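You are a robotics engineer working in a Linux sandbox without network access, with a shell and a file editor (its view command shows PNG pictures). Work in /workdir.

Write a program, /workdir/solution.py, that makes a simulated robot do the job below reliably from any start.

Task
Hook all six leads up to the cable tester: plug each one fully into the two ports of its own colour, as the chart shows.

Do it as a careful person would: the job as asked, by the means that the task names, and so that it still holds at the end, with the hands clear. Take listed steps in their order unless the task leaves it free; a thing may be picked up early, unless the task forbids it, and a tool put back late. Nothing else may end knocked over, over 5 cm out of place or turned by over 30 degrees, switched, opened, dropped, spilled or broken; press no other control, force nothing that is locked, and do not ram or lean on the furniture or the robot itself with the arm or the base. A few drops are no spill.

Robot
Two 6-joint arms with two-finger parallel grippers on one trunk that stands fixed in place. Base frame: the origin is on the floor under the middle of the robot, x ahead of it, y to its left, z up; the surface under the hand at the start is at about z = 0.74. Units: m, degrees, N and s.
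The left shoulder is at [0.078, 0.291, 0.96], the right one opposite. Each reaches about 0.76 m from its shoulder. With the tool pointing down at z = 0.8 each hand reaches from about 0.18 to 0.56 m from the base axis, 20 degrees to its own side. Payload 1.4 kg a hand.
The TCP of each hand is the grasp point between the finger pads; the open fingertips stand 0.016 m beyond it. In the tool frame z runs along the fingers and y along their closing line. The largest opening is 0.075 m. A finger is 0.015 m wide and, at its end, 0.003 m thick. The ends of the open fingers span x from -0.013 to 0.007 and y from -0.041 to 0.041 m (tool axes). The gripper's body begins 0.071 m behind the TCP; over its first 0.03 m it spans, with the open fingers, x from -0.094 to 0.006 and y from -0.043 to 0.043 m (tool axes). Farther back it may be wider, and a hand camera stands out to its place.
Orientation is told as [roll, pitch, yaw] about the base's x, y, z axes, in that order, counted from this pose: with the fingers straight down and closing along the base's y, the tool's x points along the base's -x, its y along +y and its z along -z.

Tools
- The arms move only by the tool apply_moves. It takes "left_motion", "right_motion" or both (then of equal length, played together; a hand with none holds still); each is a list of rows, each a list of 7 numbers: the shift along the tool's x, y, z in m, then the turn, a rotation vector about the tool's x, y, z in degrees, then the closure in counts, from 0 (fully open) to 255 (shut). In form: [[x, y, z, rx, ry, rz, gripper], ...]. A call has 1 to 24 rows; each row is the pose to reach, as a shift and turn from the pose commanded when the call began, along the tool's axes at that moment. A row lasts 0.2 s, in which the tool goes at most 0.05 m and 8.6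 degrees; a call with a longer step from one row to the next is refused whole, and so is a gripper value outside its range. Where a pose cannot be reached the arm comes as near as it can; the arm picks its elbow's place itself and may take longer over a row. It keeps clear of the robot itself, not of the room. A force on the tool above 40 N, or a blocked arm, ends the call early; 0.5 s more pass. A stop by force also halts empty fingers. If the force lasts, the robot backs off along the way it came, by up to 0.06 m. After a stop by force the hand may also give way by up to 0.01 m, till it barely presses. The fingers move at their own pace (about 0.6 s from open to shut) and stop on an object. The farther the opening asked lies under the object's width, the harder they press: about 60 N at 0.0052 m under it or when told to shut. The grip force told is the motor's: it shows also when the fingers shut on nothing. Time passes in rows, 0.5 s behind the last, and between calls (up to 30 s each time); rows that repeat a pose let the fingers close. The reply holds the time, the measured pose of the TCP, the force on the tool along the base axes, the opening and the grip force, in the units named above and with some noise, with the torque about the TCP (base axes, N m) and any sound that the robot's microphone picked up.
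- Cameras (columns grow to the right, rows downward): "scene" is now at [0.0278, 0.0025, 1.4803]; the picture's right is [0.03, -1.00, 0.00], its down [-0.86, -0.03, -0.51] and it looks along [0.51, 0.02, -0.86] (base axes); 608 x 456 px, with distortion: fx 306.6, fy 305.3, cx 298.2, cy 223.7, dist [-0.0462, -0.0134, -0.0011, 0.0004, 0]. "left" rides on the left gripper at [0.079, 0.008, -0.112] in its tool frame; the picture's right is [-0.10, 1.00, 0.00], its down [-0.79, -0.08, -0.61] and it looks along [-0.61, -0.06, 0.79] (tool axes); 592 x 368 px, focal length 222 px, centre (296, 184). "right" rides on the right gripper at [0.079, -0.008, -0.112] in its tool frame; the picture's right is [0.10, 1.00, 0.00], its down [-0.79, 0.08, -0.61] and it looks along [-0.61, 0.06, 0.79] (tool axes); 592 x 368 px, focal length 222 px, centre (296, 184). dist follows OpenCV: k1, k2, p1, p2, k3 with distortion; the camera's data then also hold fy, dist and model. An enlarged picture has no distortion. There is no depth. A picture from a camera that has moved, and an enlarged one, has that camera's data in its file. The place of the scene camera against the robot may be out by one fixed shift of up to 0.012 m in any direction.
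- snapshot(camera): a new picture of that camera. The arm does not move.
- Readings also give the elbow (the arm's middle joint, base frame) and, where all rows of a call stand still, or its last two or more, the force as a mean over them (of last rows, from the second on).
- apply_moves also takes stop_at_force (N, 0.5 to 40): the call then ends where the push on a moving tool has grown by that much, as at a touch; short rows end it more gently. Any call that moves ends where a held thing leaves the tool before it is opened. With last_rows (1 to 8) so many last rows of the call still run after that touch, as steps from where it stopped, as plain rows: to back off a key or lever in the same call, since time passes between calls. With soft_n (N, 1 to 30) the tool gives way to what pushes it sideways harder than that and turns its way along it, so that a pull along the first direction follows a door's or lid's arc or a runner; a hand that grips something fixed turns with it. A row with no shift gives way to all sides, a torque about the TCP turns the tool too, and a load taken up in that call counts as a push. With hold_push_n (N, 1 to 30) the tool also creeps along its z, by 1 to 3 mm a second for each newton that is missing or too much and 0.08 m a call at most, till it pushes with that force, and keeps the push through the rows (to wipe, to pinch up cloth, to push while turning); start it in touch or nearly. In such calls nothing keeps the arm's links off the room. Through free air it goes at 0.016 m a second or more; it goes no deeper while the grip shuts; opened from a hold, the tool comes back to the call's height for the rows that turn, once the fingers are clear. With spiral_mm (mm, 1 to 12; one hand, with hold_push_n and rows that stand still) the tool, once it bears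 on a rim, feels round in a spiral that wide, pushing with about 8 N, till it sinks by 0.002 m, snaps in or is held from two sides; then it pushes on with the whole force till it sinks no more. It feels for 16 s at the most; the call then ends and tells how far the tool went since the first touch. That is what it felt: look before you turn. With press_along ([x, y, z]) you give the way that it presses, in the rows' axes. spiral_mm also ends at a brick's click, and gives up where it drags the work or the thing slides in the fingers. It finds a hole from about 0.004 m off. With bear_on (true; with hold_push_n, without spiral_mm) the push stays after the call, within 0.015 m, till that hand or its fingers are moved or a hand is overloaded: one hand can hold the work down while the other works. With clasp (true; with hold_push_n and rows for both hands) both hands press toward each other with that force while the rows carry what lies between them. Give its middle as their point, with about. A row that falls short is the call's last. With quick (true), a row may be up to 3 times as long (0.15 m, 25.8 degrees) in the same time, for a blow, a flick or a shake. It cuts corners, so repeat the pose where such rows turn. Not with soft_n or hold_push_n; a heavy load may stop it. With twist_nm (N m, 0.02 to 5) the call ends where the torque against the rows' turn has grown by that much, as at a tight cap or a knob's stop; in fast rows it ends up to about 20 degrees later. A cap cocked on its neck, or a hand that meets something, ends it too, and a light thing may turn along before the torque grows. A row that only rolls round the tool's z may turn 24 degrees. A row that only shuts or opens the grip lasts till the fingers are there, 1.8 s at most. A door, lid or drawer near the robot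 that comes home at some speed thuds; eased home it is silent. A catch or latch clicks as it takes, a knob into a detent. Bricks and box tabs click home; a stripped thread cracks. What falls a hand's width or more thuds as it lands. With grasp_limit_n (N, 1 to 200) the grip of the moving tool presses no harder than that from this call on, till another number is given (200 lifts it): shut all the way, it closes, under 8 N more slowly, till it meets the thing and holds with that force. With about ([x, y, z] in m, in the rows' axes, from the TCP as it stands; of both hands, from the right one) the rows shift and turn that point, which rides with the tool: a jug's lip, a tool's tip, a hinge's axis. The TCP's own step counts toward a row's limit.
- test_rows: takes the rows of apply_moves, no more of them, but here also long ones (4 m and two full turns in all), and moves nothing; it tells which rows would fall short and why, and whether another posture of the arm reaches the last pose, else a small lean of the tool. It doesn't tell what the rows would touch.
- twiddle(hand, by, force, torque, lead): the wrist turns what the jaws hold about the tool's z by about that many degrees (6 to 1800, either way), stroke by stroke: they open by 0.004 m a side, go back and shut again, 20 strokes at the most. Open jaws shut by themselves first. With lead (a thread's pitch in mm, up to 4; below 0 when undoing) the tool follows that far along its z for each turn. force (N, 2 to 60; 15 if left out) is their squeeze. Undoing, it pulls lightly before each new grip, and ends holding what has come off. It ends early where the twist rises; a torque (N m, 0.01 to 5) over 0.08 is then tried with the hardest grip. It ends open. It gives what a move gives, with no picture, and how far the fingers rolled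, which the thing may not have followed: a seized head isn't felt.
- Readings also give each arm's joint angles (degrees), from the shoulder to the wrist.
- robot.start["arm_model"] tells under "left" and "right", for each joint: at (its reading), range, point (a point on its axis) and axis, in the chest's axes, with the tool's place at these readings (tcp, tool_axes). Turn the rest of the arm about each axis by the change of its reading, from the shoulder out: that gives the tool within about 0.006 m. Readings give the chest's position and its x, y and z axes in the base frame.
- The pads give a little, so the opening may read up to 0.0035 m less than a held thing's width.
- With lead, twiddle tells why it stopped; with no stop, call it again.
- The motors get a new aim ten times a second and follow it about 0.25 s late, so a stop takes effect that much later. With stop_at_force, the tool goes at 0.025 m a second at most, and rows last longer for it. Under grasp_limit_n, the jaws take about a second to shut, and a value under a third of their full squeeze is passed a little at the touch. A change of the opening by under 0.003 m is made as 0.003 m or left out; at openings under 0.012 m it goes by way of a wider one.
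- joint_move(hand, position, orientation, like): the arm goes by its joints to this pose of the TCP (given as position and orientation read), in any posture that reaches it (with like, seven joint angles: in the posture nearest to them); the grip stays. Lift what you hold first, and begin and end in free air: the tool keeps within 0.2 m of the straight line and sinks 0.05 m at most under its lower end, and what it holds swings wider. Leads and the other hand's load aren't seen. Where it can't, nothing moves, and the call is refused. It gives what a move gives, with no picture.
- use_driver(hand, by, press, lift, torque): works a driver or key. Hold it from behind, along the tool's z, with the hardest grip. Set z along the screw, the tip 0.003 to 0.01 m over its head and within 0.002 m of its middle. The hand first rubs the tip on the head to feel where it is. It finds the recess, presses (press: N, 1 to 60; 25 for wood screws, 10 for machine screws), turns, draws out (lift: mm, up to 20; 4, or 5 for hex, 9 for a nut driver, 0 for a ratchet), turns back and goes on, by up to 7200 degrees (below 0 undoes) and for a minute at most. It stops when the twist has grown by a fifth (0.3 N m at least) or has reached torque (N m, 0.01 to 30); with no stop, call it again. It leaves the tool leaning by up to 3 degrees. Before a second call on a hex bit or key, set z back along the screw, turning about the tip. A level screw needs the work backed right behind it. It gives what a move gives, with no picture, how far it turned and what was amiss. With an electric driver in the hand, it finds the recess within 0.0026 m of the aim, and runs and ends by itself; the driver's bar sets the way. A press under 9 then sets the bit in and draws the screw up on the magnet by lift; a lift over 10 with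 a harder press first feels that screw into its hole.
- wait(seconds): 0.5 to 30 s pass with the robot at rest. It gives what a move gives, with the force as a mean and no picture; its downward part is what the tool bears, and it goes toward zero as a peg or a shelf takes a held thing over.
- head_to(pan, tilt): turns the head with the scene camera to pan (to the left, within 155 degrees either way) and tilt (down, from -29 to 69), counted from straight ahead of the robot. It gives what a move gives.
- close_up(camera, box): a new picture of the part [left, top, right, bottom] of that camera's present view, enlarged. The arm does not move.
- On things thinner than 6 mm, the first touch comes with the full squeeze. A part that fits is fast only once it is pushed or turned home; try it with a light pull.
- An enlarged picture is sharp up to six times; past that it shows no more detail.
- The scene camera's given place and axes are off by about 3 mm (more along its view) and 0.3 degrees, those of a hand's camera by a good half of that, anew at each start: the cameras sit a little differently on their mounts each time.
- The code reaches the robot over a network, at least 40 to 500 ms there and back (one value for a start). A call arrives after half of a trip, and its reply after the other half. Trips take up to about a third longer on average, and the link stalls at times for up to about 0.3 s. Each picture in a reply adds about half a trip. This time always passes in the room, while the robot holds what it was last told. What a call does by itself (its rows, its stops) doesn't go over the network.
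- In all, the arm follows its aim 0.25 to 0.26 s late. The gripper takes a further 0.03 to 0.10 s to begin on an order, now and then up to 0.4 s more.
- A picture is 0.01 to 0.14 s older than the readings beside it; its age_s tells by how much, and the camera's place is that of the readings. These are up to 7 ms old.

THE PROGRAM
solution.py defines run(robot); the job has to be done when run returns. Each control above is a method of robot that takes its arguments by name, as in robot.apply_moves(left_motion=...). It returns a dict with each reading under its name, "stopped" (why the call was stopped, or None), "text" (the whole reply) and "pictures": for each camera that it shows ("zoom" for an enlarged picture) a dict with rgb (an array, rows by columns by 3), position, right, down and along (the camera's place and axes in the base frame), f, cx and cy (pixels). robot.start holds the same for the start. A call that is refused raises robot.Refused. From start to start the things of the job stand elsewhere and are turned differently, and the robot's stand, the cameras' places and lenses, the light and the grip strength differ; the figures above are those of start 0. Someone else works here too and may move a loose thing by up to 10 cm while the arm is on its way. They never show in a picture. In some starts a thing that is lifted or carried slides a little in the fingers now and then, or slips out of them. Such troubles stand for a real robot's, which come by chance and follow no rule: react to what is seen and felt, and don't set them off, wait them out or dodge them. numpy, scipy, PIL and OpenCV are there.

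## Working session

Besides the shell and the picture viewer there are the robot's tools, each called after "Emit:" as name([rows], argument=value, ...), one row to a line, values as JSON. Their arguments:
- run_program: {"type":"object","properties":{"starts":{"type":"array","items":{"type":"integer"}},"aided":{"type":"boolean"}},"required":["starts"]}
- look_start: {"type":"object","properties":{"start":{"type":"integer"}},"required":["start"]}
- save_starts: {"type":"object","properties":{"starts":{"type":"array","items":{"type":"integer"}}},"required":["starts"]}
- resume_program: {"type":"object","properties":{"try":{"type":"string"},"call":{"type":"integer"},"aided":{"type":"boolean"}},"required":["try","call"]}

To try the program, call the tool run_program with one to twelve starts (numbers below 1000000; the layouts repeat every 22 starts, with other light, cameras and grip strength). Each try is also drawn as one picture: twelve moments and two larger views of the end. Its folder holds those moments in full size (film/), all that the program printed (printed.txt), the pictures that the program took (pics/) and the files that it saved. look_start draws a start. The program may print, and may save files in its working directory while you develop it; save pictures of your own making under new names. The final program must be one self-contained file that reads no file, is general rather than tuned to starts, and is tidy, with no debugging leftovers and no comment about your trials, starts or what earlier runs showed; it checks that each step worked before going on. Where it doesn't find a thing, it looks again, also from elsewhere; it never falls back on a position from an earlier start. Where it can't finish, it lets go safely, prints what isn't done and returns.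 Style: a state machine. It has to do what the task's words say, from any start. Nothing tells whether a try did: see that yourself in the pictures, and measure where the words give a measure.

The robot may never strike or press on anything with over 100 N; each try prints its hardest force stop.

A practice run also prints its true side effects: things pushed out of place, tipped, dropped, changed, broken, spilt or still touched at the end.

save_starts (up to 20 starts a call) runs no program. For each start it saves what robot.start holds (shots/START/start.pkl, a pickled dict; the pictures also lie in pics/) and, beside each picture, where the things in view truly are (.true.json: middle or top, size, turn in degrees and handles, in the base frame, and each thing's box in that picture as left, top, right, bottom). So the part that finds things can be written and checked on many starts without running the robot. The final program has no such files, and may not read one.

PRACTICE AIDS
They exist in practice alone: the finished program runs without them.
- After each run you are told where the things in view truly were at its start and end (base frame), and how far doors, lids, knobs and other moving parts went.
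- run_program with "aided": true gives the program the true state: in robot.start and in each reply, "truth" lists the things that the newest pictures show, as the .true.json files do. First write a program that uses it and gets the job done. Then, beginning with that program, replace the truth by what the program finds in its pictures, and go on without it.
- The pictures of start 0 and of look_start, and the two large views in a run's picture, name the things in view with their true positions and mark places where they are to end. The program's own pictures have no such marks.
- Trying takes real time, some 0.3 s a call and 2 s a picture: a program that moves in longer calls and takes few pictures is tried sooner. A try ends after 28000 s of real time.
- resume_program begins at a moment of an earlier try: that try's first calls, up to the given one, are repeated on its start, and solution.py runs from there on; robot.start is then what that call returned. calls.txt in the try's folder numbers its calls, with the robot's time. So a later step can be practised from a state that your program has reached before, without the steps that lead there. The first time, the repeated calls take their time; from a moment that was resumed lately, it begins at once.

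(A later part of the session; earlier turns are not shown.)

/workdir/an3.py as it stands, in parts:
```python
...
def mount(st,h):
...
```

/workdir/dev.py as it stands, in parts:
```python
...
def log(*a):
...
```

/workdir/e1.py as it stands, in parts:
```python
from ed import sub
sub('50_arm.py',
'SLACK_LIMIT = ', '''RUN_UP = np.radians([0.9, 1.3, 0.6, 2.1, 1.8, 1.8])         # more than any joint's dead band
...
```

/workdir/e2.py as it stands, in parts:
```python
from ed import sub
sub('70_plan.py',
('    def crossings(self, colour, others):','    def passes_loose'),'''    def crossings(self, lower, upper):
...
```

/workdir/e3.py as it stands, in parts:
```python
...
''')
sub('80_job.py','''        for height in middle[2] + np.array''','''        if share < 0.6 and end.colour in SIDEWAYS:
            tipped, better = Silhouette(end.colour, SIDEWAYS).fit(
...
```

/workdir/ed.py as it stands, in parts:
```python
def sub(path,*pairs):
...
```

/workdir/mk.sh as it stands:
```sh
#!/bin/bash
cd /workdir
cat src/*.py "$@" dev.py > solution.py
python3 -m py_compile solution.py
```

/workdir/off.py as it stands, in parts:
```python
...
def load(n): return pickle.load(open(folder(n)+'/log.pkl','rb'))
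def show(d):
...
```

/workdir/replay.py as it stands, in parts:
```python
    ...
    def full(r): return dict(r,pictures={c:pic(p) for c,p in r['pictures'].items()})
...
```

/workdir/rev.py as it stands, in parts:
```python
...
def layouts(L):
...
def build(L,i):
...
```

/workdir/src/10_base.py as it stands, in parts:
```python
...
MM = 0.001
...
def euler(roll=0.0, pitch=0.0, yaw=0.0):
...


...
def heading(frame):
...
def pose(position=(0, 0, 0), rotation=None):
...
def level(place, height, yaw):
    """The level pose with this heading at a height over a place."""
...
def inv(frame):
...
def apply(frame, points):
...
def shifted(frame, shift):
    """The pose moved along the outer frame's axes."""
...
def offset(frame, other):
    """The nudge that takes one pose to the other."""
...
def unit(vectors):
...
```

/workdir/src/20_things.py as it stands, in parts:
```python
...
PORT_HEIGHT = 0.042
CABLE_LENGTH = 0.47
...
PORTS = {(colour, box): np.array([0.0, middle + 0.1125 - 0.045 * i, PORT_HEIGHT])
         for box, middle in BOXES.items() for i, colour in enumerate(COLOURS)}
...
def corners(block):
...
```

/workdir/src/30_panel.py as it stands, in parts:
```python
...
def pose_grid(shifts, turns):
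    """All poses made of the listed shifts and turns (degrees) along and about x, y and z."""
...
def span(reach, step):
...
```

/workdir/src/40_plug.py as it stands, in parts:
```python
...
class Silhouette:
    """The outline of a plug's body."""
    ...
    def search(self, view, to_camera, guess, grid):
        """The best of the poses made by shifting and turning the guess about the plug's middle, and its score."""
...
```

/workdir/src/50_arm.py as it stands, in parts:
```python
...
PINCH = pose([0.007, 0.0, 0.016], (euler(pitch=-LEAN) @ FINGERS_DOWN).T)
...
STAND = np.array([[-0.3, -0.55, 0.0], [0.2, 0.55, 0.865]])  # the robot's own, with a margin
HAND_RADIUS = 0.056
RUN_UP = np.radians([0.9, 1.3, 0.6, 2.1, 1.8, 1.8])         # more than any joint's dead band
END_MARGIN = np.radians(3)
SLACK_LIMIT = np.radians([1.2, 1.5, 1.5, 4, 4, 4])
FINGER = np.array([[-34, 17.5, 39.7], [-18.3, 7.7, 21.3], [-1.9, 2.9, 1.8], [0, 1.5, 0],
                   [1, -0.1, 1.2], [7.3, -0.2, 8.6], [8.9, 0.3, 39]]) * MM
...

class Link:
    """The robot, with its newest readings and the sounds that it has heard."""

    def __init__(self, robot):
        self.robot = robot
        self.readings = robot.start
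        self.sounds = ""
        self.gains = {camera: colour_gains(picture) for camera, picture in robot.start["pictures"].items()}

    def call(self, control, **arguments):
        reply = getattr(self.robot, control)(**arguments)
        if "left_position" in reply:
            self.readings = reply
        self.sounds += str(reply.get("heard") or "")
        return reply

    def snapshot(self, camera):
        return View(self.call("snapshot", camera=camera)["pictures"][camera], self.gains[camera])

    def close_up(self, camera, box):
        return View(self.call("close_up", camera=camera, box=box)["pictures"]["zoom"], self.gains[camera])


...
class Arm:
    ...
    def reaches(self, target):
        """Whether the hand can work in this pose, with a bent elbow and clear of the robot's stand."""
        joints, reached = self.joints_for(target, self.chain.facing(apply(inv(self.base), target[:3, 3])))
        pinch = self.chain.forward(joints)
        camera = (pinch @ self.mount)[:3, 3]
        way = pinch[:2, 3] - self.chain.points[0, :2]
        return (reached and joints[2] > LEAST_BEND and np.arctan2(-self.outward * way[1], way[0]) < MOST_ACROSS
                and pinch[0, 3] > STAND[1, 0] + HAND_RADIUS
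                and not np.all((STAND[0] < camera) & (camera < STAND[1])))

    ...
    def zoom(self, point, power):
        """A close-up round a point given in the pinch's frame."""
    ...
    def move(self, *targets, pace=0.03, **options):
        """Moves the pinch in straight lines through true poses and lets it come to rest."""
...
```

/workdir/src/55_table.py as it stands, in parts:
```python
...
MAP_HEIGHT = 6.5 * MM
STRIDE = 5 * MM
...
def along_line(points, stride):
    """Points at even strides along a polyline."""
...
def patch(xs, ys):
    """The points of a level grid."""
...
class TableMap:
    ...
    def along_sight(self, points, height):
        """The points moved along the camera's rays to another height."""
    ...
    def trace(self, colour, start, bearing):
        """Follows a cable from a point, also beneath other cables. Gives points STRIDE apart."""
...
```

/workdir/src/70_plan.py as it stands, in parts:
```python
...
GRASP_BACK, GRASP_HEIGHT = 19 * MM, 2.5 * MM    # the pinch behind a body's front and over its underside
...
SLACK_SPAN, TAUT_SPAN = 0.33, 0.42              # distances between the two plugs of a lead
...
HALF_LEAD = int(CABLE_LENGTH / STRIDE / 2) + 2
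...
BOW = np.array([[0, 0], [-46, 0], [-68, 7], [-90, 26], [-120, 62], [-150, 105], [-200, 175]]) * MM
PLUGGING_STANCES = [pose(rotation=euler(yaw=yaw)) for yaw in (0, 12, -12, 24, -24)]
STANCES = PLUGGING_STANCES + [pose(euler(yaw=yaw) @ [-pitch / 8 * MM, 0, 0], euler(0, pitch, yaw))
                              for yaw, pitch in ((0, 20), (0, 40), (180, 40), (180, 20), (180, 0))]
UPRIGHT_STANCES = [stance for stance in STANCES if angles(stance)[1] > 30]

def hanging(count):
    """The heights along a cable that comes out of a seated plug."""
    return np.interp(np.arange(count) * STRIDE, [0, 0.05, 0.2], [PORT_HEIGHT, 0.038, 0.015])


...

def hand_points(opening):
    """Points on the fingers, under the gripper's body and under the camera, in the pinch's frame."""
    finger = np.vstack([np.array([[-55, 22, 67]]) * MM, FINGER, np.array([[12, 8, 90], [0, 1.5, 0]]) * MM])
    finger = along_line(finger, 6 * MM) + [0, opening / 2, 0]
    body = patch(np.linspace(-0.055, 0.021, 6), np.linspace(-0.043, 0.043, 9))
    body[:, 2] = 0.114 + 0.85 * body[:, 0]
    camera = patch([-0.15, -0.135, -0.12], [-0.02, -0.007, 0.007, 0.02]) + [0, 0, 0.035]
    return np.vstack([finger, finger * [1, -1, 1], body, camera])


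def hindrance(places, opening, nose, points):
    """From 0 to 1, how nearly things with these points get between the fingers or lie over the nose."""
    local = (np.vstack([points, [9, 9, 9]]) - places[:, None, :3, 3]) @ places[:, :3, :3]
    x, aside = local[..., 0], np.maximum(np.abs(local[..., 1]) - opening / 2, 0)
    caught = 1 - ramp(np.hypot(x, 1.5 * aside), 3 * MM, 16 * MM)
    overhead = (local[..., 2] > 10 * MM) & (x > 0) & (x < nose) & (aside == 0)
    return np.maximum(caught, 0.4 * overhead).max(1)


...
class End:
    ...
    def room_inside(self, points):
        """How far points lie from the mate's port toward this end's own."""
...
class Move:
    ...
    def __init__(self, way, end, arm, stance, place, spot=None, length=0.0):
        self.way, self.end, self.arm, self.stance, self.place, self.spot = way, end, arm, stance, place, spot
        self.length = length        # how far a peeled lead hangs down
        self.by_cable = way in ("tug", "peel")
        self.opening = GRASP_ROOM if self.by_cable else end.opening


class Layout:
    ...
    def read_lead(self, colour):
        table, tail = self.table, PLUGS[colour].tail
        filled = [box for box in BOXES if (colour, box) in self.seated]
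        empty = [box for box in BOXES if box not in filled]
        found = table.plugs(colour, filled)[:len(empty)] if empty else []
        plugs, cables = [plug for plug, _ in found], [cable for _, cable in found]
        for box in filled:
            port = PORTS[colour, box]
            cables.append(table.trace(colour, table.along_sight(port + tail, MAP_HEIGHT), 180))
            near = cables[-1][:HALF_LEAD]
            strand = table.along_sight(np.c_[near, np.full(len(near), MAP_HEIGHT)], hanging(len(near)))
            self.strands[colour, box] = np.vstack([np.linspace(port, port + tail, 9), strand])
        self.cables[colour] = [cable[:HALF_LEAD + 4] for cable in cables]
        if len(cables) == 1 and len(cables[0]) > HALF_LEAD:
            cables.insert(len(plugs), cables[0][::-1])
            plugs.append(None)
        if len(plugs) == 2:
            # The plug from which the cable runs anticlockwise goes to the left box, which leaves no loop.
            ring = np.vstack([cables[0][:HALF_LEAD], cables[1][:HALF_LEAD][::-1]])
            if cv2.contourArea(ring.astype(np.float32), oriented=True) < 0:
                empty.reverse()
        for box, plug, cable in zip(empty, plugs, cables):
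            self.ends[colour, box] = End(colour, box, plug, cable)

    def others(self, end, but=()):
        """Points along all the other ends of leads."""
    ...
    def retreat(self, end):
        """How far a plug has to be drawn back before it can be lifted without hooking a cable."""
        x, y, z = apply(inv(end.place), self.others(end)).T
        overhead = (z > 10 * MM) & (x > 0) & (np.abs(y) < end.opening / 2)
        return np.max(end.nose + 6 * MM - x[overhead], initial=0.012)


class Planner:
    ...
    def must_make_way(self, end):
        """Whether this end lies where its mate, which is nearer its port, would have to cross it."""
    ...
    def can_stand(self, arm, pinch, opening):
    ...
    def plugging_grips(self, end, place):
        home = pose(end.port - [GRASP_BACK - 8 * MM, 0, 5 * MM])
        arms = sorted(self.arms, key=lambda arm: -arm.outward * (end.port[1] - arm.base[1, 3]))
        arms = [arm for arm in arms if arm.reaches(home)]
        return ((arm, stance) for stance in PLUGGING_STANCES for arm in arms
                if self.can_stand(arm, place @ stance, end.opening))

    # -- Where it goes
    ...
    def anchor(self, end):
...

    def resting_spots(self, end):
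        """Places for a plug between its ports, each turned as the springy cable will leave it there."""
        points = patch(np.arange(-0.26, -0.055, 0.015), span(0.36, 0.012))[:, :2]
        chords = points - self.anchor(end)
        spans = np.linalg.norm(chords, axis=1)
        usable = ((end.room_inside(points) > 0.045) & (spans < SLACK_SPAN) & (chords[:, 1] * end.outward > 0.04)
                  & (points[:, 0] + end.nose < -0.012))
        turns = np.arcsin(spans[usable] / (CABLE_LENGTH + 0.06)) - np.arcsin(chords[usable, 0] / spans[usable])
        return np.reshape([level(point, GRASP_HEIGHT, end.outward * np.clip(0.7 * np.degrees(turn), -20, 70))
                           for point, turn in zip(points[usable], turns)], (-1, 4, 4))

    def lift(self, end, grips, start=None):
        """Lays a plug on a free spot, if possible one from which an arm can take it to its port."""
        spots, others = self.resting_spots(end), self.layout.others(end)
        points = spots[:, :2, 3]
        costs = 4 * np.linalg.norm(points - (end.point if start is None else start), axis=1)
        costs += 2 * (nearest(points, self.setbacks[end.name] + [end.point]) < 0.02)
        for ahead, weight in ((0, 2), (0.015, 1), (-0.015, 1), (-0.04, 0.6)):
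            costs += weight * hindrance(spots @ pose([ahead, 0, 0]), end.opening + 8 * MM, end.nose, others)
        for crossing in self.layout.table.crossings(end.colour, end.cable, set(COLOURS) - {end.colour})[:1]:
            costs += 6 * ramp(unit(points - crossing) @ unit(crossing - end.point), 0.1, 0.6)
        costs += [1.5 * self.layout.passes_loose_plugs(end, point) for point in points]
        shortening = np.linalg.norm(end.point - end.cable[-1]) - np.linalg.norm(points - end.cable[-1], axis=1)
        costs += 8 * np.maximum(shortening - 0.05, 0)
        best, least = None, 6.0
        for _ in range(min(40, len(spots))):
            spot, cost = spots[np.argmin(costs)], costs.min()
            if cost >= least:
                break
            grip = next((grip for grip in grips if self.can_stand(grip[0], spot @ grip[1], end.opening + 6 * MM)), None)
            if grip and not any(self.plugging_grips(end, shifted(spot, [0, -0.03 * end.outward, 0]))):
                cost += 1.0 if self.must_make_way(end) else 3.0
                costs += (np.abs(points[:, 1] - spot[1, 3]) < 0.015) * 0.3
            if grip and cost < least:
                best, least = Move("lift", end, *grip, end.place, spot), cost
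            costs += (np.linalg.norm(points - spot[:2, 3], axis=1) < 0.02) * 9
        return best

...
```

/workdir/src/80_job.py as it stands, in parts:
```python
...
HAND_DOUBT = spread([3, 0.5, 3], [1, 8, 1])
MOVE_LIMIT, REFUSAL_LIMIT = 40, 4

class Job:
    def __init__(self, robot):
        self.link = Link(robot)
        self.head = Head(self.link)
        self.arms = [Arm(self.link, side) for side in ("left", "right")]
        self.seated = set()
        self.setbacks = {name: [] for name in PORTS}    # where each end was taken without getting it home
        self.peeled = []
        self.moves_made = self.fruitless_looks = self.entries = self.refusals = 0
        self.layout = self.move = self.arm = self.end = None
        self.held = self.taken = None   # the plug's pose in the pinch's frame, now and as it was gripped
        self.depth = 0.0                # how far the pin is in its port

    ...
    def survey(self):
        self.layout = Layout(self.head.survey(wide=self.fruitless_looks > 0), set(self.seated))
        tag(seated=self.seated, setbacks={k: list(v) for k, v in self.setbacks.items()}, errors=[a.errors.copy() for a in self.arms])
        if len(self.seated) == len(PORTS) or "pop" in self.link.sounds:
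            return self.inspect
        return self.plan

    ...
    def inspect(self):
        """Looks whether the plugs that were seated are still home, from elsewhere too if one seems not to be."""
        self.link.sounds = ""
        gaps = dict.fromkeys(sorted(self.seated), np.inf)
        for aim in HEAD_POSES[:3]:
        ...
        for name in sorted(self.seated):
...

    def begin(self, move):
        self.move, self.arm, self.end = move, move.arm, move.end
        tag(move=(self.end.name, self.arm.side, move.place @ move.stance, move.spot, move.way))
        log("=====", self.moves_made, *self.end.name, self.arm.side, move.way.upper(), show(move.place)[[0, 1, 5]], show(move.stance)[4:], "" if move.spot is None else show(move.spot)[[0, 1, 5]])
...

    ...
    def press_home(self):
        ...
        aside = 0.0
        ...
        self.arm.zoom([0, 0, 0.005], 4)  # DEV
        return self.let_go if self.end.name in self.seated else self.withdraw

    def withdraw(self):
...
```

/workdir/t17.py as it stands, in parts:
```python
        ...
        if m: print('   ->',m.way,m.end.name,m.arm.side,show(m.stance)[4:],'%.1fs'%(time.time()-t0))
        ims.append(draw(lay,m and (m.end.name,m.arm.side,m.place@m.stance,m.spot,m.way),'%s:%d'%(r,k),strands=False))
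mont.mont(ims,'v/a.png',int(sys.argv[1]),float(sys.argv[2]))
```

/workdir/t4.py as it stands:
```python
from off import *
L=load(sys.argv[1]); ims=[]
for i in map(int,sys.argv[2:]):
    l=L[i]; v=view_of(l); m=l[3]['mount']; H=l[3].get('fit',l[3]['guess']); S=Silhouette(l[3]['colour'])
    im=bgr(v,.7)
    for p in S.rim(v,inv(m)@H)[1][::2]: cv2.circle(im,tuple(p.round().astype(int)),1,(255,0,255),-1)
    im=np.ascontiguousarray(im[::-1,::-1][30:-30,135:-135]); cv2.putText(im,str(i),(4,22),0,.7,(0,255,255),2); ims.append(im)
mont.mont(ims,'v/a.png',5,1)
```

```bash
cd /workdir && python3 - <<'E'
from ed import sub
sub('70_plan.py',
'''PLUGGING_STANCES = [pose(rotation=euler(yaw=yaw)) for yaw in (0, 12, -12, 24, -24)]
STANCES = PLUGGING_STANCES + [pose(euler(yaw=yaw) @ [-pitch / 8 * MM, 0, 0], euler(0, pitch, yaw))
                              for yaw, pitch in ((0, 20), (0, 40), (180, 40), (180, 20), (180, 0))]
''','''# Fingers that come down askew turn a plug into line as they shut.
PLUGGING_STANCES = [pose(rotation=euler(yaw=yaw)) for yaw in (0, 12, -12, 24, -24, 32, -32, 40, -40)]
STANCES = PLUGGING_STANCES[:5] + [pose(euler(yaw=yaw) @ [-pitch / 8 * MM, 0, 0], euler(0, pitch, yaw))
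                                  for yaw, pitch in ((0, 20), (0, 40), (180, 40), (180, 20), (180, 0))]
''',
('def hand_points(opening):','def hindrance(places'),'''def extra_room(stance):
    """How much wider the fingers have to open when they come down far askew."""
    return 0.7 * MM * max(np.degrees(np.arcsin(abs(stance[0, 1]))) - 24.5, 0)


def hindrance(places''',
'''GRASP_ROOM if self.by_cable else end.opening
''','''GRASP_ROOM if self.by_cable else end.opening + extra_room(stance)
''',
'''                if self.can_stand(arm, place @ stance, end.opening))
''','''                if self.can_stand(arm, place @ stance, end.opening + extra_room(stance)))
''',
('''        for box in filled:
            port =''','''        self.cables[colour] = '''),'''        cables += [table.trace(colour, table.along_sight(PORTS[colour, box] + tail, MAP_HEIGHT), 180) for box in filled]
        traced = sum(min(len(cable), HALF_LEAD) for cable in cables)
        for box, cable in zip(filled, cables[len(plugs):]):
            port, near = PORTS[colour, box], cable[:HALF_LEAD if empty else 3 * HALF_LEAD - traced]
            strand = table.along_sight(np.c_[near, np.full(len(near), MAP_HEIGHT)], hanging(len(near)))
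            self.strands[colour, box] = np.vstack([np.linspace(port, port + tail, 9), strand])
        self.cables[colour] = ''',
'''[0, 0.05, 0.2], [PORT_HEIGHT, 0.038, 0.015])''','''[0, 0.05, 0.2, 0.27, 0.42], [PORT_HEIGHT, 0.038, 0.015, 0.015, 0.038])''',
('''    def resting_spots(self, end):''','''    def lift(self'''),'''    def resting_turns(self, end, points):
        """By how many degrees the springy cable turns a plug outward that is laid on each of these points."""
        chords = points - self.anchor(end)
        bends = np.arcsin(np.minimum(np.linalg.norm(chords, axis=1) / (CABLE_LENGTH + 0.06), 1))
        return np.clip(0.7 * np.degrees(bends - np.arcsin(unit(chords)[:, 0])), -20, 70)

    def resting_spots(self, end):
        """Places for a plug between its ports."""
        points = patch(np.arange(-0.26, -0.055, 0.015), span(0.36, 0.012))[:, :2]
        chords = points - self.anchor(end)
        points = points[(end.room_inside(points) > 0.045) & (np.linalg.norm(chords, axis=1) < SLACK_SPAN)
                        & (chords[:, 1] * end.outward > 0.04) & (points[:, 0] + end.nose < -0.012)]
        return np.reshape([level(point, GRASP_HEIGHT, end.outward * turn)
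                           for point, turn in zip(points, self.resting_turns(end, points))], (-1, 4, 4))

    def recoil(self, end, spot):
        """Where a plug may end up that is laid on a spot; a loop in its cable turns it farther than usual."""
        beyond = end.outward * heading(end.place) - self.resting_turns(end, end.point[None])[0]
        turn = end.outward * np.clip(beyond, 0, 40) * (end.mate_name in self.layout.seated)
        return shifted(spot, [0, -0.03 * end.outward, 0]) @ pose(rotation=euler(yaw=turn))

    def lift(self''',
('''            if grip and not any(self.plugging_grips''','''            if grip and cost < least'''),'''            onward = next(self.plugging_grips(end, self.recoil(end, spot)), None) if grip else None
            if onward:
                cost += 100 * extra_room(onward[1])
            elif grip:
                cost += 1.2 if self.must_make_way(end) else 2 + 6 * abs(spot[1, 3] - end.port[1])
                costs += (np.abs(points[:, 1] - spot[1, 3]) < 0.015) * 0.3
            if grip and cost < least''',
'best, least = None, 6.0','best, least = None, 7.0')
sub('50_arm.py','''class Link:''','''def hand_points(opening):
    """Points on the fingers, under the gripper's body and under the camera, in the pinch's frame."""
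    finger = np.vstack([np.array([[-55, 22, 67]]) * MM, FINGER, np.array([[12, 8, 90], [0, 1.5, 0]]) * MM])
    finger = along_line(finger, 6 * MM) + [0, opening / 2, 0]
    body = patch(np.linspace(-0.055, 0.021, 6), np.linspace(-0.043, 0.043, 9))
    body[:, 2] = 0.114 + 0.85 * body[:, 0]
    camera = patch([-0.15, -0.135, -0.12], [-0.02, -0.007, 0.007, 0.02]) + [0, 0, 0.035]
    return np.vstack([finger, finger * [1, -1, 1], body, camera])


class Link:''',
'''HAND_RADIUS = 0.056
''','''HAND_RADIUS = 0.056
BODY_CORNERS = apply(inv(PINCH), corners(np.array([[-0.094, -0.043, -0.101], [0.006, 0.043, -0.071]])))
''',
'''        camera = (pinch @ self.mount)[:3, 3]
''','''        bulges = apply(pinch, np.vstack([BODY_CORNERS, self.mount[:3, 3]]))
''','''not np.all((STAND[0] < camera) & (camera < STAND[1])))''','''not np.all((STAND[0] < bulges) & (bulges < STAND[1]), axis=1).any())''')
sub('80_job.py','''        self.move, self.arm, self.end = move, move.arm, move.end
''','''        if self.move and self.move.way == move.way == "lift" and self.end.name == move.end.name:
            self.setbacks[self.end.name].append(self.move.place[:2, 3])
        self.move, self.arm, self.end, self.depth = move, move.arm, move.end, 0.0
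''','''        return self.let_go if self.end.name in self.seated else self.withdraw
''','''        return self.let_go if self.end.name in self.seated else self.check_flush if aside < 2 * MM else self.withdraw

    def check_flush(self):
        """After the hardest push with no snap heard, a plug that is seen to sit against its port counts as home."""
        arm, outline = self.arm, Silhouette(self.end.colour, glare=1)
        view = arm.zoom(apply(self.held, self.end.kind.middle), 5)
        held, score = outline.search(view, inv(arm.mount), self.held, SLIP_SEARCH)
        log("NOTE flush?", self.depth / MM, show(offset(self.held, held)), score)
        if self.depth + offset(self.held, held)[0] < self.end.kind.pin - MM:
            return self.withdraw
        self.seated.add(self.end.name)
        self.in_doubt = True
        return self.let_go
''','''MOVE_LIMIT, REFUSAL''','''SLIP_SEARCH = pose_grid([np.arange(-14, 1) * MM, 0, span(MM, 0.5 * MM)], [0, 0, 0])
MOVE_LIMIT, REFUSAL''',
'''        self.seated = set()
''','''        self.seated = set()
        self.in_doubt = False           # whether the seated plugs need a look
''','''or "pop" in self.link.sounds:''','''or self.in_doubt or "pop" in self.link.sounds:''',
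'''        self.link.sounds = ""
''','''        self.link.sounds, self.in_doubt = "", False
''')
E
cat ed.py; ./mk.sh && python3 t17.py 3 .85 21_31:12,13,14,23,24 21_27:4,16 21_32:9,10 2>&1 | cut -c1-200
```

```text
def sub(path,*pairs):
    path='/workdir/src/'+path; s=open(path).read()
    for a,b in zip(pairs[::2],pairs[1::2]):
        if isinstance(a,tuple):
            assert s.count(a[0])==1,(path,s.count(a[0]),a[0])
            i=s.index(a[0]); j=len(s) if a[1] is None else s.index(a[1],i+1); s=s[:i]+b+s[j:]; continue
        assert s.count(a)==1,(path,s.count(a),a)
        s=s.replace(a,b)
    open(path,'w').write(s)  File "solution.py", line 1043
    def hindrance(placesdef hindrance(places, opening, nose, points):
                            ^^^^^^^^^
SyntaxError: invalid syntax
```

View /workdir/v/a.png

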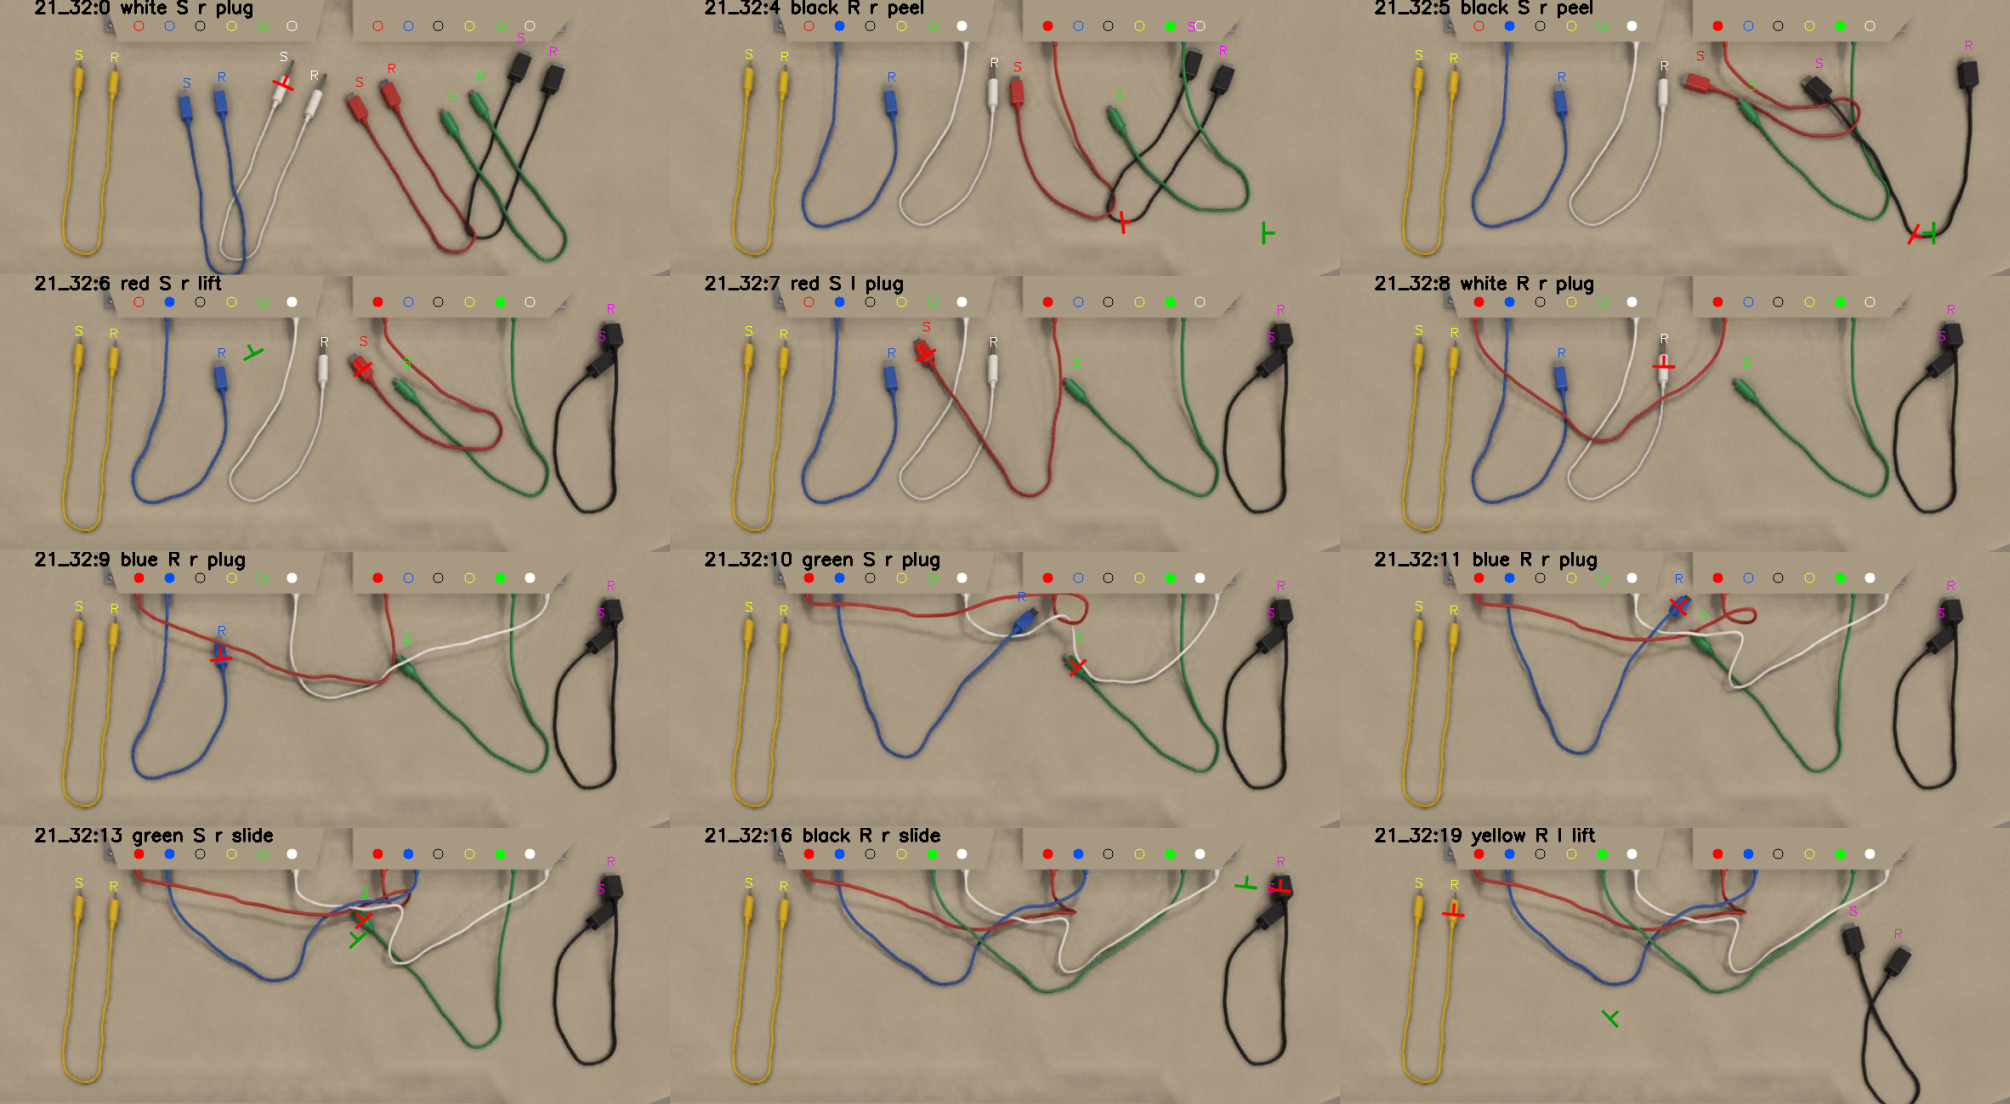

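```bash
cd /workdir && python3 - <<'E'
from ed import sub
sub('70_plan.py','def hindrance(placesdef','def','''        self.cables[colour] =         self''','        self','    def lift(self    def','    def','            if grip and cost < least            if','            if')
E
./mk.sh && sed -i 's/strands=False/strands=bool(__import__("os").environ.get("S"))/' t17.py && S=1 python3 t17.py 3 .7 21_31:12,14,24 21_27:4 21_32:9,10 2>&1 | cut -c1-200; python3 t4.py 21_32 274 280 318; cp v/a.png v/b.png;  S=1 python3 t17.py 3 .7 21_31:12,14,24 21_27:4 21_32:9,10 >/dev/null; python3 -c "
import cv2,numpy as np
a,b=cv2.imread('v/a.png'),cv2.imread('v/b.png'); w=max(a.shape[1],b.shape[1]); cv2.imwrite('v/a.png',np.vstack([np.pad(i,((0,0),(0,w-i.shape[1]),(0,0))) for i in(a,b)]))"
```

```text
21_31 12  ranks yel-R 1.9 bla-S 6.4 bla-R 12.0
   -> lift ('yellow', 'RETURN') left [-0.  0.] 0.7s
21_31 14  ranks yel-R 1.9 bla-S 6.4 bla-R 12.0
   -> plug ('yellow', 'RETURN') right [-0. 40.] 0.2s
21_31 24  ranks yel-R 1.9 bla-S 6.4 bla-R 12.0
   -> plug ('yellow', 'RETURN') right [-0. 40.] 0.2s
21_27 4  ranks whi-S 0.9 whi-R 0.9 red-S 1.4 blu-R 2.5 gre-S 2.8 yel-R 6.0 bla-S 6.0 yel-S 12.1 bla-R 12.1
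   -> peel ('white', 'RETURN') left [40.  0.] 0.9s
21_32 9  ranks blu-R 2.5 gre-S! 3.0 bla-S! 5.0 yel-R 6.1 yel-S 12.1 bla-R 12.2
   -> plug ('blue', 'RETURN') right [-0.  0.] 0.3s
21_32 10  ranks gre-S 2.5 blu-R 3.0 bla-S! 5.0 yel-R 6.1 yel-S 12.1 bla-R 12.2
   -> plug ('green', 'SEND') right [-0.  0.] 0.3s
```

View /workdir/v/a.png

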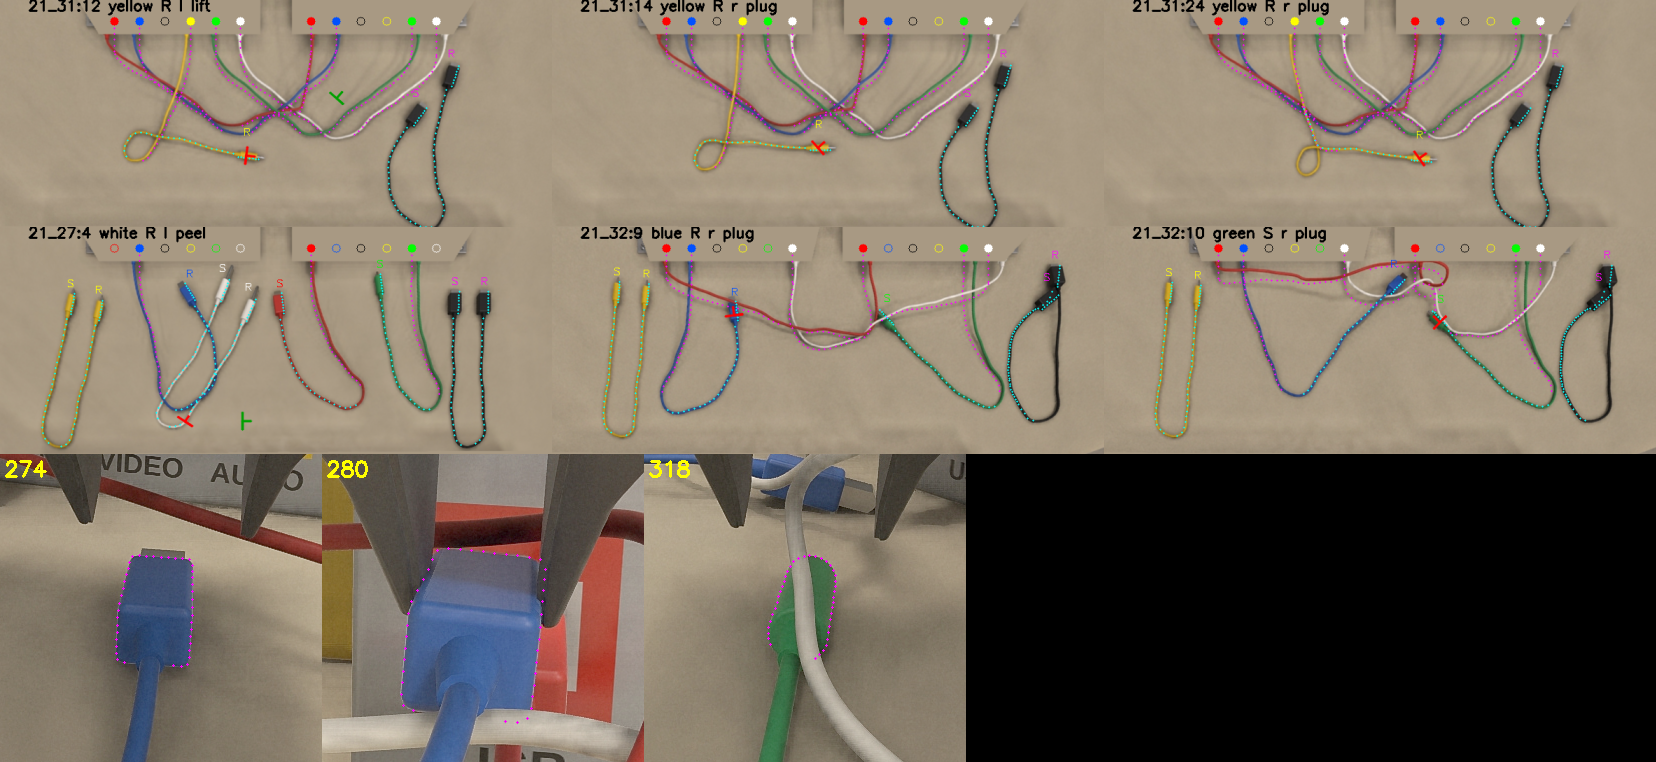

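```bash
cd /workdir && cat > t30.py <<'E'
from rev import *
L=load('21_32'); ls=list(layouts(L)); print(STRIDE)
for k,n in((9,('blue','RETURN')),(10,('green','SEND'))):
    lay=build(L,ls[k][0]); e=lay.ends[n]; p=apply(inv(e.place),lay.others(e)); print(e.hindrance(lay.others(e)),lay.retreat(e),(p[np.linalg.norm(p[:,:2],axis=1)<.03]/MM).round().tolist())
E
python3 t30.py; sed -n 1,200p src/55_table.py
```

```text
0.005
0.639794495509064 0.02935953332588779 [[20.0, 18.0, 24.0], [18.0, 13.0, 23.0], [17.0, 9.0, 22.0], [15.0, 4.0, 22.0], [13.0, -0.0, 21.0], [12.0, -5.0, 20.0], [10.0, -9.0, 19.0], [9.0, -14.0, 19.0], [7.0, -18.0, 18.0], [5.0, -23.0, 17.0], [4.0, -27.0, 16.0]]
0.4 0.013133126096959602 [[24.0, -13.0, 13.0], [20.0, -10.0, 13.0], [-28.0, -0.0, 13.0]]
# --------------------------------------------------------------------------
# The table from above: where the cables and the loose plugs lie
# --------------------------------------------------------------------------

CELL = 1.25 * MM
MAP_CORNER = np.array([0.1, 0.58])
MAP_CELLS = (384, 928)
MAP_HEIGHT = 6.5 * MM
STRIDE = 5 * MM


def map_points(cells):
    """World x and y of map cells given as column and row."""
    return MAP_CORNER - np.asarray(cells)[..., ::-1] * CELL


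def map_cells(points):
    return (MAP_CORNER - np.asarray(points)[..., :2])[..., ::-1] / CELL


def along_line(points, stride):
    """Points at even strides along a polyline."""
    run = np.r_[0, np.cumsum(np.linalg.norm(np.diff(points, axis=0), axis=1))]
    return np.stack([np.interp(np.arange(0, run[-1] + stride, stride), run, column) for column in points.T], 1)


def patch(xs, ys):
    """The points of a level grid."""
    return np.stack(np.meshgrid(xs, ys, [0.0], indexing="ij"), -1).reshape(-1, 3)


def against_table(rgb, known):
    """Log colours less those of the bare table near by, which takes out light and cast."""
    logs = log_colour(rgb)
    soft = cv2.GaussianBlur(logs, (0, 0), 1.2)
    rough = cv2.morphologyEx(soft, cv2.MORPH_GRADIENT, np.ones((11, 11))).max(2)
    odd = soft - np.median(soft[known], axis=0)
    bare = known & (rough < 0.16) & (np.ptp(odd, axis=2) < 0.1) & (np.abs(odd).max(2) < 0.5)
    sums = cv2.resize(np.dstack([logs, np.ones_like(rough)]) * (bare[..., None] + np.float32(1e-4)), None,
                      fx=0.25, fy=0.25, interpolation=cv2.INTER_AREA)
    sums = cv2.GaussianBlur(sums, (0, 0), 4) + 0.2 * cv2.GaussianBlur(sums, (0, 0), 14)
    return logs - cv2.resize(sums[..., :3] / sums[..., 3:], rough.shape[::-1])


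def without_specks(layer, cells):
    """What is left of a layer when all that is narrower than so many cells is taken out."""
    return cv2.morphologyEx(layer, cv2.MORPH_OPEN, np.ones((cells | 1, cells | 1)))


class TableMap:
    """For each lead's colour, how much each spot of the table looks like it."""

    def __init__(self, views, to_camera, base):
        self.camera = inv(to_camera)[:3, 3]
        cells = np.stack(np.meshgrid(np.arange(MAP_CELLS[1]), np.arange(MAP_CELLS[0])), -1)
        points = apply(to_camera, np.dstack([map_points(cells), np.full(MAP_CELLS, MAP_HEIGHT)]))
        table = np.ones(MAP_CELLS, np.float32)
        for block in [box_block(box) for box in BOXES] + [BEHIND_BOXES]:
            self.blank(table, corners(block + np.array([[-3], [3]]) * MM))
        self.blank(table, apply(base, patch(*STAND.T[:2]) + TABLE_HEIGHT * UP))
        relative, depth = np.zeros(MAP_CELLS + (3,), np.float32), np.zeros(MAP_CELLS)
        for view in views:
            pixels = view.project(points)
            margin = np.minimum(pixels, view.size - 1 - pixels).min(2) * table
            better = margin > depth
            if better.any():
                relative[better] = against_table(sample(view.rgb, pixels), margin > 0)[better]
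                depth[better] = margin[better]
        relative = cv2.GaussianBlur(relative, (0, 0), 0.6)
        rgb = np.exp(relative + log_colour(PAINT["table"])) - 12
        self.rgb = rgb  # DEV
        self.likeness = {colour: hue_likeness(rgb, colour) for colour in ("red", "blue", "yellow", "green")}
        plain = 1 - ramp(sum(self.likeness.values()), 0, 0.5)
        red, blue = relative[..., 0], relative[..., 2]
        self.likeness["white"] = plain * np.minimum(ramp(blue, 0.02, 0.14), ramp(blue - red, 0.03, 0.09))
        glossy = np.minimum(ramp(-red, 0.2, 0.4), ramp(blue - red, 0.08, 0.15))
        self.likeness["black"] = plain * np.maximum(ramp(-relative.max(2), 0.5, 0.8), without_specks(glossy, 5))
        for likeness in self.likeness.values():
            likeness -= without_specks(likeness, 32)

    def along_sight(self, points, height):
        """The points moved along the camera's rays to another height."""
        rays = points - self.camera
        return self.camera + rays * ((height - self.camera[2]) / rays[..., 2])[..., None]

    def blank(self, layer, points):
        """Clears the part of a map layer that a convex thing with these corners hides."""
        cells = map_cells(self.along_sight(points, MAP_HEIGHT)).round().astype(np.int32)
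        cv2.fillConvexPoly(layer, cv2.convexHull(cells), 0)

    def cover(self, colours, points):
        """How much each point is covered by a lead of one of these colours."""
        return sample(np.max([self.likeness[colour] for colour in colours], axis=0), map_cells(points))

    def as_seen(self, kind, middles):
        """The frames of plugs with these middles, stretched as the slanting view stretches them."""
        ray = middles[0, :3, 3] - self.camera
        slant = np.abs(ray @ middles[:, :3, :2] / ray[2])
        wider = np.hypot(1, slant[:, 1]) if kind.is_round else 1 + 0.8 * slant[:, 1] * kind.height / kind.width
        frames = middles.copy()
        frames[:, :3, :2] *= np.c_[1 + 0.7 * slant[:, 0] * kind.height / kind.length, wider][:, None]
        return frames @ pose(-kind.middle)

    def match(self, likeness, hiding, kind, middles):
        """How well a plug lying at each of these poses explains the map; 1 at best."""
        frames = self.as_seen(kind, middles)

        def look(xs, ys, layer=likeness):
            return sample(layer, map_cells(apply_each(frames, patch(xs, ys)))).reshape(-1, len(xs), len(ys))

        along, behind = np.linspace(1.5 * MM - kind.length, -1.5 * MM, 9), -kind.length - np.arange(4, 17, 3) * MM
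        across, flanks = np.array([-1, 0, 1]) * (kind.width / 2 - MM), np.array([-1, 1]) * (kind.width / 2 + 2 * MM)
        body = np.minimum(look(along, across) + 0.6 * look(along, across, hiding), 1)
        return (0.5 * body.min(2).mean(1) + 0.3 * body.mean((1, 2)) + 0.2 * look(behind, [0]).mean((1, 2))
                - 0.4 * look(along, flanks).mean((1, 2)) - 0.3 * look([2 * MM, 5 * MM, 9 * MM], across).mean((1, 2))
                - 0.15 * look(behind[:2], 0.85 * flanks).mean((1, 2)))

    def hiding(self, colour):
        """Where other leads may hide this one."""
        return np.max([self.likeness[other] for other in COLOURS if other != colour], axis=0)

    def best_match(self, likeness, hiding, kind, point):
        """The score and the middle of the best plug near a point."""
        middle = pose([*point, kind.height / 2])
        for grid in (pose_grid([span(0.015, 0.003), span(0.015, 0.003), 0], [0, 0, span(90, 10)]),
                     pose_grid([span(0.007, 0.001), span(0.002, 0.0005), 0],
                               [0, 0, np.r_[span(9, 1.5), 180 + span(9, 1.5)]])):
            scores = self.match(likeness, hiding, kind, middle @ grid)
            middle = middle @ grid[np.argmax(scores)]
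        return scores.max(), middle

    def plugs(self, colour, seated_in):
        """The loose plugs of this colour, each as its pose and its cable, the clearest first."""
        likeness, hiding, found = self.likeness[colour].copy(), self.hiding(colour), []
        for box in seated_in:
            self.blank(likeness, corners(plug_block(colour, box)))
        for _ in range(6):
            _, thickest, _, cell = cv2.minMaxLoc(cv2.GaussianBlur(likeness, (0, 0), 5 * MM / CELL))
            if thickest < 0.4:
                break
            kind = PLUGS[colour]
            score, middle = self.best_match(likeness, hiding, kind, map_points(cell))
            if colour in SIDEWAYS:
                tipped_score, tipped = self.best_match(likeness, hiding, SIDEWAYS[colour], map_points(cell))
                if tipped_score - 0.15 > score:
                    score, middle, kind = tipped_score - 0.15, tipped, SIDEWAYS[colour]
            body = patch(span(0.5, 0.1) * kind.length, span(0.4, 0.2) * kind.width)
            if score > 0.4 and sample(likeness, map_cells(apply(middle, body))).mean() > 0.45:
                plug = at_height(middle, PLUGS[colour].height / 2) @ pose(-kind.middle)
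                cable = self.trace(colour, apply(plug, kind.tail), heading(plug) + 180)
                found.append((score + 0.3 * ramp(len(cable) * STRIDE, 0.02, 0.1), plug, cable))
            self.blank(likeness, apply(middle, body * [1.3, 1.8, 1]))
        self.__dict__.setdefault("scores", {})[colour] = sorted((round(float(f[0]), 2) for f in found), reverse=True)  # DEV
        return [entry[1:] for entry in sorted(found, key=lambda entry: -entry[0]) if entry[0] > 0.7]

    def trace(self, colour, start, bearing):
        """Follows a cable from a point, also beneath other cables. Gives points STRIDE apart."""
        own = cv2.GaussianBlur(self.likeness[colour], (0, 0), 1.0)
        hiding = cv2.dilate(self.hiding(colour), np.ones((3, 3)))
        worth = np.maximum(np.minimum(4 * own - 1, 0.6 + 0.4 * own), 1.05 * hiding - 1)
        turns = np.radians(span(24, 4))
        paths, ways, scores = np.array([[start[:2]]]), np.radians([bearing]), np.zeros(1)
        best, best_score = paths[0], -np.inf
        for _ in range(int(CABLE_LENGTH / STRIDE)):
            ways = (ways[:, None] + turns).ravel()
            points = np.repeat(paths[:, -1], len(turns), axis=0) + STRIDE * np.c_[np.cos(ways), np.sin(ways)]
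            scores = (scores[:, None] - 4 * turns ** 2).ravel() + sample(worth, map_cells(points))
            order = np.argsort(-scores)
            distinct = np.unique(np.c_[points / (1.5 * MM), ways / 0.14][order].round(), axis=0, return_index=True)[1]
            keep = order[np.sort(distinct)[:50]]
            paths = np.concatenate([paths[keep // len(turns)], points[keep, None]], axis=1)
            ways, scores = ways[keep], scores[keep]
            if scores[0] > best_score:
                best, best_score = paths[0], scores[0]
            elif scores[0] < best_score - 5:
                break
        return best

    def crossings(self, colour, cable, others):
        """The points of a traced cable at which a lead of one of the other colours lies on it."""
        if len(cable) < 2 or not others:
            return np.zeros((0, 2))
        points = along_line(cable, CELL)
        normals = unit(np.gradient(points, axis=0)[:, ::-1] * [1, -1])
        hidden = self.cover([colour], points[:, None] + span(2.5 * MM, CELL)[:, None] * normals[:, None]).max(1) < 0.3
        return points[hidden & (self.cover(others, points) > 0.7)]
```

```bash
cd /workdir && python3 - <<'E'
from ed import sub
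sub('70_plan.py',('''        cables += [table.trace''','''            strand = '''),'''        for box in filled:
            port = PORTS[colour, box]
            cables.append(table.trace(colour, table.along_sight(port + tail, MAP_HEIGHT), 180))
            near = cables[-1][:HALF_LEAD if empty else None]
''','end.nose + 6 * MM - x[overhead]','end.nose + 0.02 - x[overhead]')
E
./mk.sh; python3 t30.py | cut -c1-100
```

```text
0.005
1.0 0.047790635133376974 [[20.0, 18.0, 24.0], [18.0, 13.0, 23.0], [17.0, 9.0, 22.0], [15.0, 4.0, 22.
1.0 0.04605256880463603 [[24.0, -13.0, 13.0], [20.0, -10.0, 13.0], [16.0, -7.0, 13.0], [11.0, -5.0, 
```

Emit:
resume_program(try="021_start31", call=420, aided=true)

```text
start 31: the program ran to its end; ended at 487 s after 0 calls; force stops 0; side effects: none; picture: runs/024_start31/film.png
truly, at the start (base frame, m): white lead middle [0.312, 0.049, 0.742]; white plug middle [0.467, 0.08, 0.747], turned -88.0 degrees; white plug middle [0.469, 0.028, 0.747], turned -88.0 degrees; yellow lead middle [0.343, 0.334, 0.743]; yellow plug middle [0.482, 0.383, 0.746], turned -85.0 degrees; yellow plug middle [0.491, 0.333, 0.746], turned -81.0 degrees; green lead middle [0.305, -0.149, 0.742]; green plug middle [0.45, -0.135, 0.746], turned -95.0 degrees; green plug middle [0.445, -0.187, 0.746], turned -95.0 degrees; blue lead middle [0.374, 0.29, 0.744]; blue plug middle [0.499, 0.214, 0.747], turned -130.0 degrees; blue plug middle [0.466, 0.174, 0.747], turned -132.0 degrees; red lead middle [0.33, -0.027, 0.742]; red plug middle [0.476, -0.012, 0.746], turned -94.0 degrees; red plug middle [0.472, -0.064, 0.746], turned -94.0 degrees; black lead middle [0.334, -0.251, 0.742]
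truly, at the end (base frame, m): white lead middle [0.426, -0.112, 0.759]; white plug middle [0.547, 0.062, 0.782], turned -90.0 degrees; white plug middle [0.547, -0.288, 0.782], turned -90.0 degrees; yellow lead middle [0.372, 0.164, 0.755]; yellow plug middle [0.542, 0.152, 0.782], turned 90.0 degrees; yellow plug middle [0.342, 0.012, 0.746], turned 0.0 degrees; green lead middle [0.431, -0.067, 0.762]; green plug middle [0.54, 0.107, 0.782], turned -90.0 degrees; green plug middle [0.54, -0.242, 0.782], turned -91.0 degrees; blue lead middle [0.431, 0.067, 0.76]; blue plug middle [0.541, 0.242, 0.782], turned -89.0 degrees; blue plug middle [0.541, -0.107, 0.782], turned -91.0 degrees; red lead middle [0.436, 0.09, 0.762]; red plug middle [0.537, 0.287, 0.782], turned -91.0 degrees; red plug middle [0.538, -0.062, 0.781], turned -91.0 degrees; black lead middle [0.299, -0.26, 0.742]
Traceback (most recent call last):
  File "solution.py", line 1860, in run
    try: _main(Rec(robot))
         ~~~~~^^^^^^^^^^^^
  File "solution.py", line 1836, in run
    Job(robot).run()
    ~~~^^^^^^^
  File "solution.py", line 1428, in __init__
    self.arms = [Arm(self.link, side) for side in ("left", "right")]
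                 ~~~^^^^^^^^^^^^^^^^^
  File "solution.py", line 568, in __init__
    self.lens = View(start["pictures"][side])
                     ~~~~~~~~~~~~~~~~~^^^^^^
KeyError: 'left'

real 0 cpu 0
```

```bash
cd /workdir && cut -c1-220 x19.py | head -30; cut -c1-200 setup_exp.py | head; cat replay.py | cut -c1-200 | head -30
```

```text
def experiment(robot):
    class J(Job):
        colour=None
        def plan(self):
            lay=self.layout; P=Planner(lay,self.arms,self.setbacks)
            if self.colour is None:
                y=self.head.base[1,3]; self.colour='black' if y>.05 else 'blue' if y<-.025 else 'red'
                return self.begin(P.peel(lay.ends[self.colour,'SEND']))
            if self.moves_made>1: return None
            e=min((e for e in lay.ends.values() if e.colour==self.colour and e.plug is not None),key=lambda e:e.distance)
            return self.begin(P.plug(e))
    J(robot).run()
def setup(robot, sides=('left','right')):
    link=Link(robot); arms={s:Arm(link,s) for s in ('left','right')}
    for a in arms.values(): a.swing_to(pose([.25,.5*a.outward,1.0],euler(pitch=LEAN)))
    head=Head(link); log(head.find_tester(.74))
    truth=link.call('snapshot',camera='scene').get('truth')
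    for s in sides:
        a=arms[s]; a.base=head.base
        a.swing_to(inv(head.base)@pose([-.2,.42*a.outward,.12],euler(pitch=35)))
        a.find_mount()
        for y,x,z,p,yaw in ((.25,-.15,.1,10,-10),(.1,-.1,.07,0,0)):
# replays a logged run through its own solution.py, so that hooks can watch it
import pickle,sys,types,cv2,numpy as np,glob,os
def replay(run,hook=None):
    from off import folder,pic
    d=folder(run); L=pickle.load(open(d+'/log.pkl','rb'))
    def full(r): return dict(r,pictures={c:pic(p) for c,p in r['pictures'].items()})
    class R:
        start=full(L[0][2]); i=0
        class Refused(Exception): pass
        def __getattr__(s,n):
            def f(**k):
                s.i+=1
                if L[s.i][0]!=n: raise SystemExit('diverged at %d'%s.i)
                return full(L[s.i][2])
            return f
    g={}; exec(compile(open(d+'/solution.py').read(),'sol','exec'),g); r=R()
    g['log']=lambda *a:None; g['tag']=lambda **k:None
    if hook: hook(g,r)
    try: g['_main'](r)
    except BaseException as e: print('end',repr(e))
    return g
```

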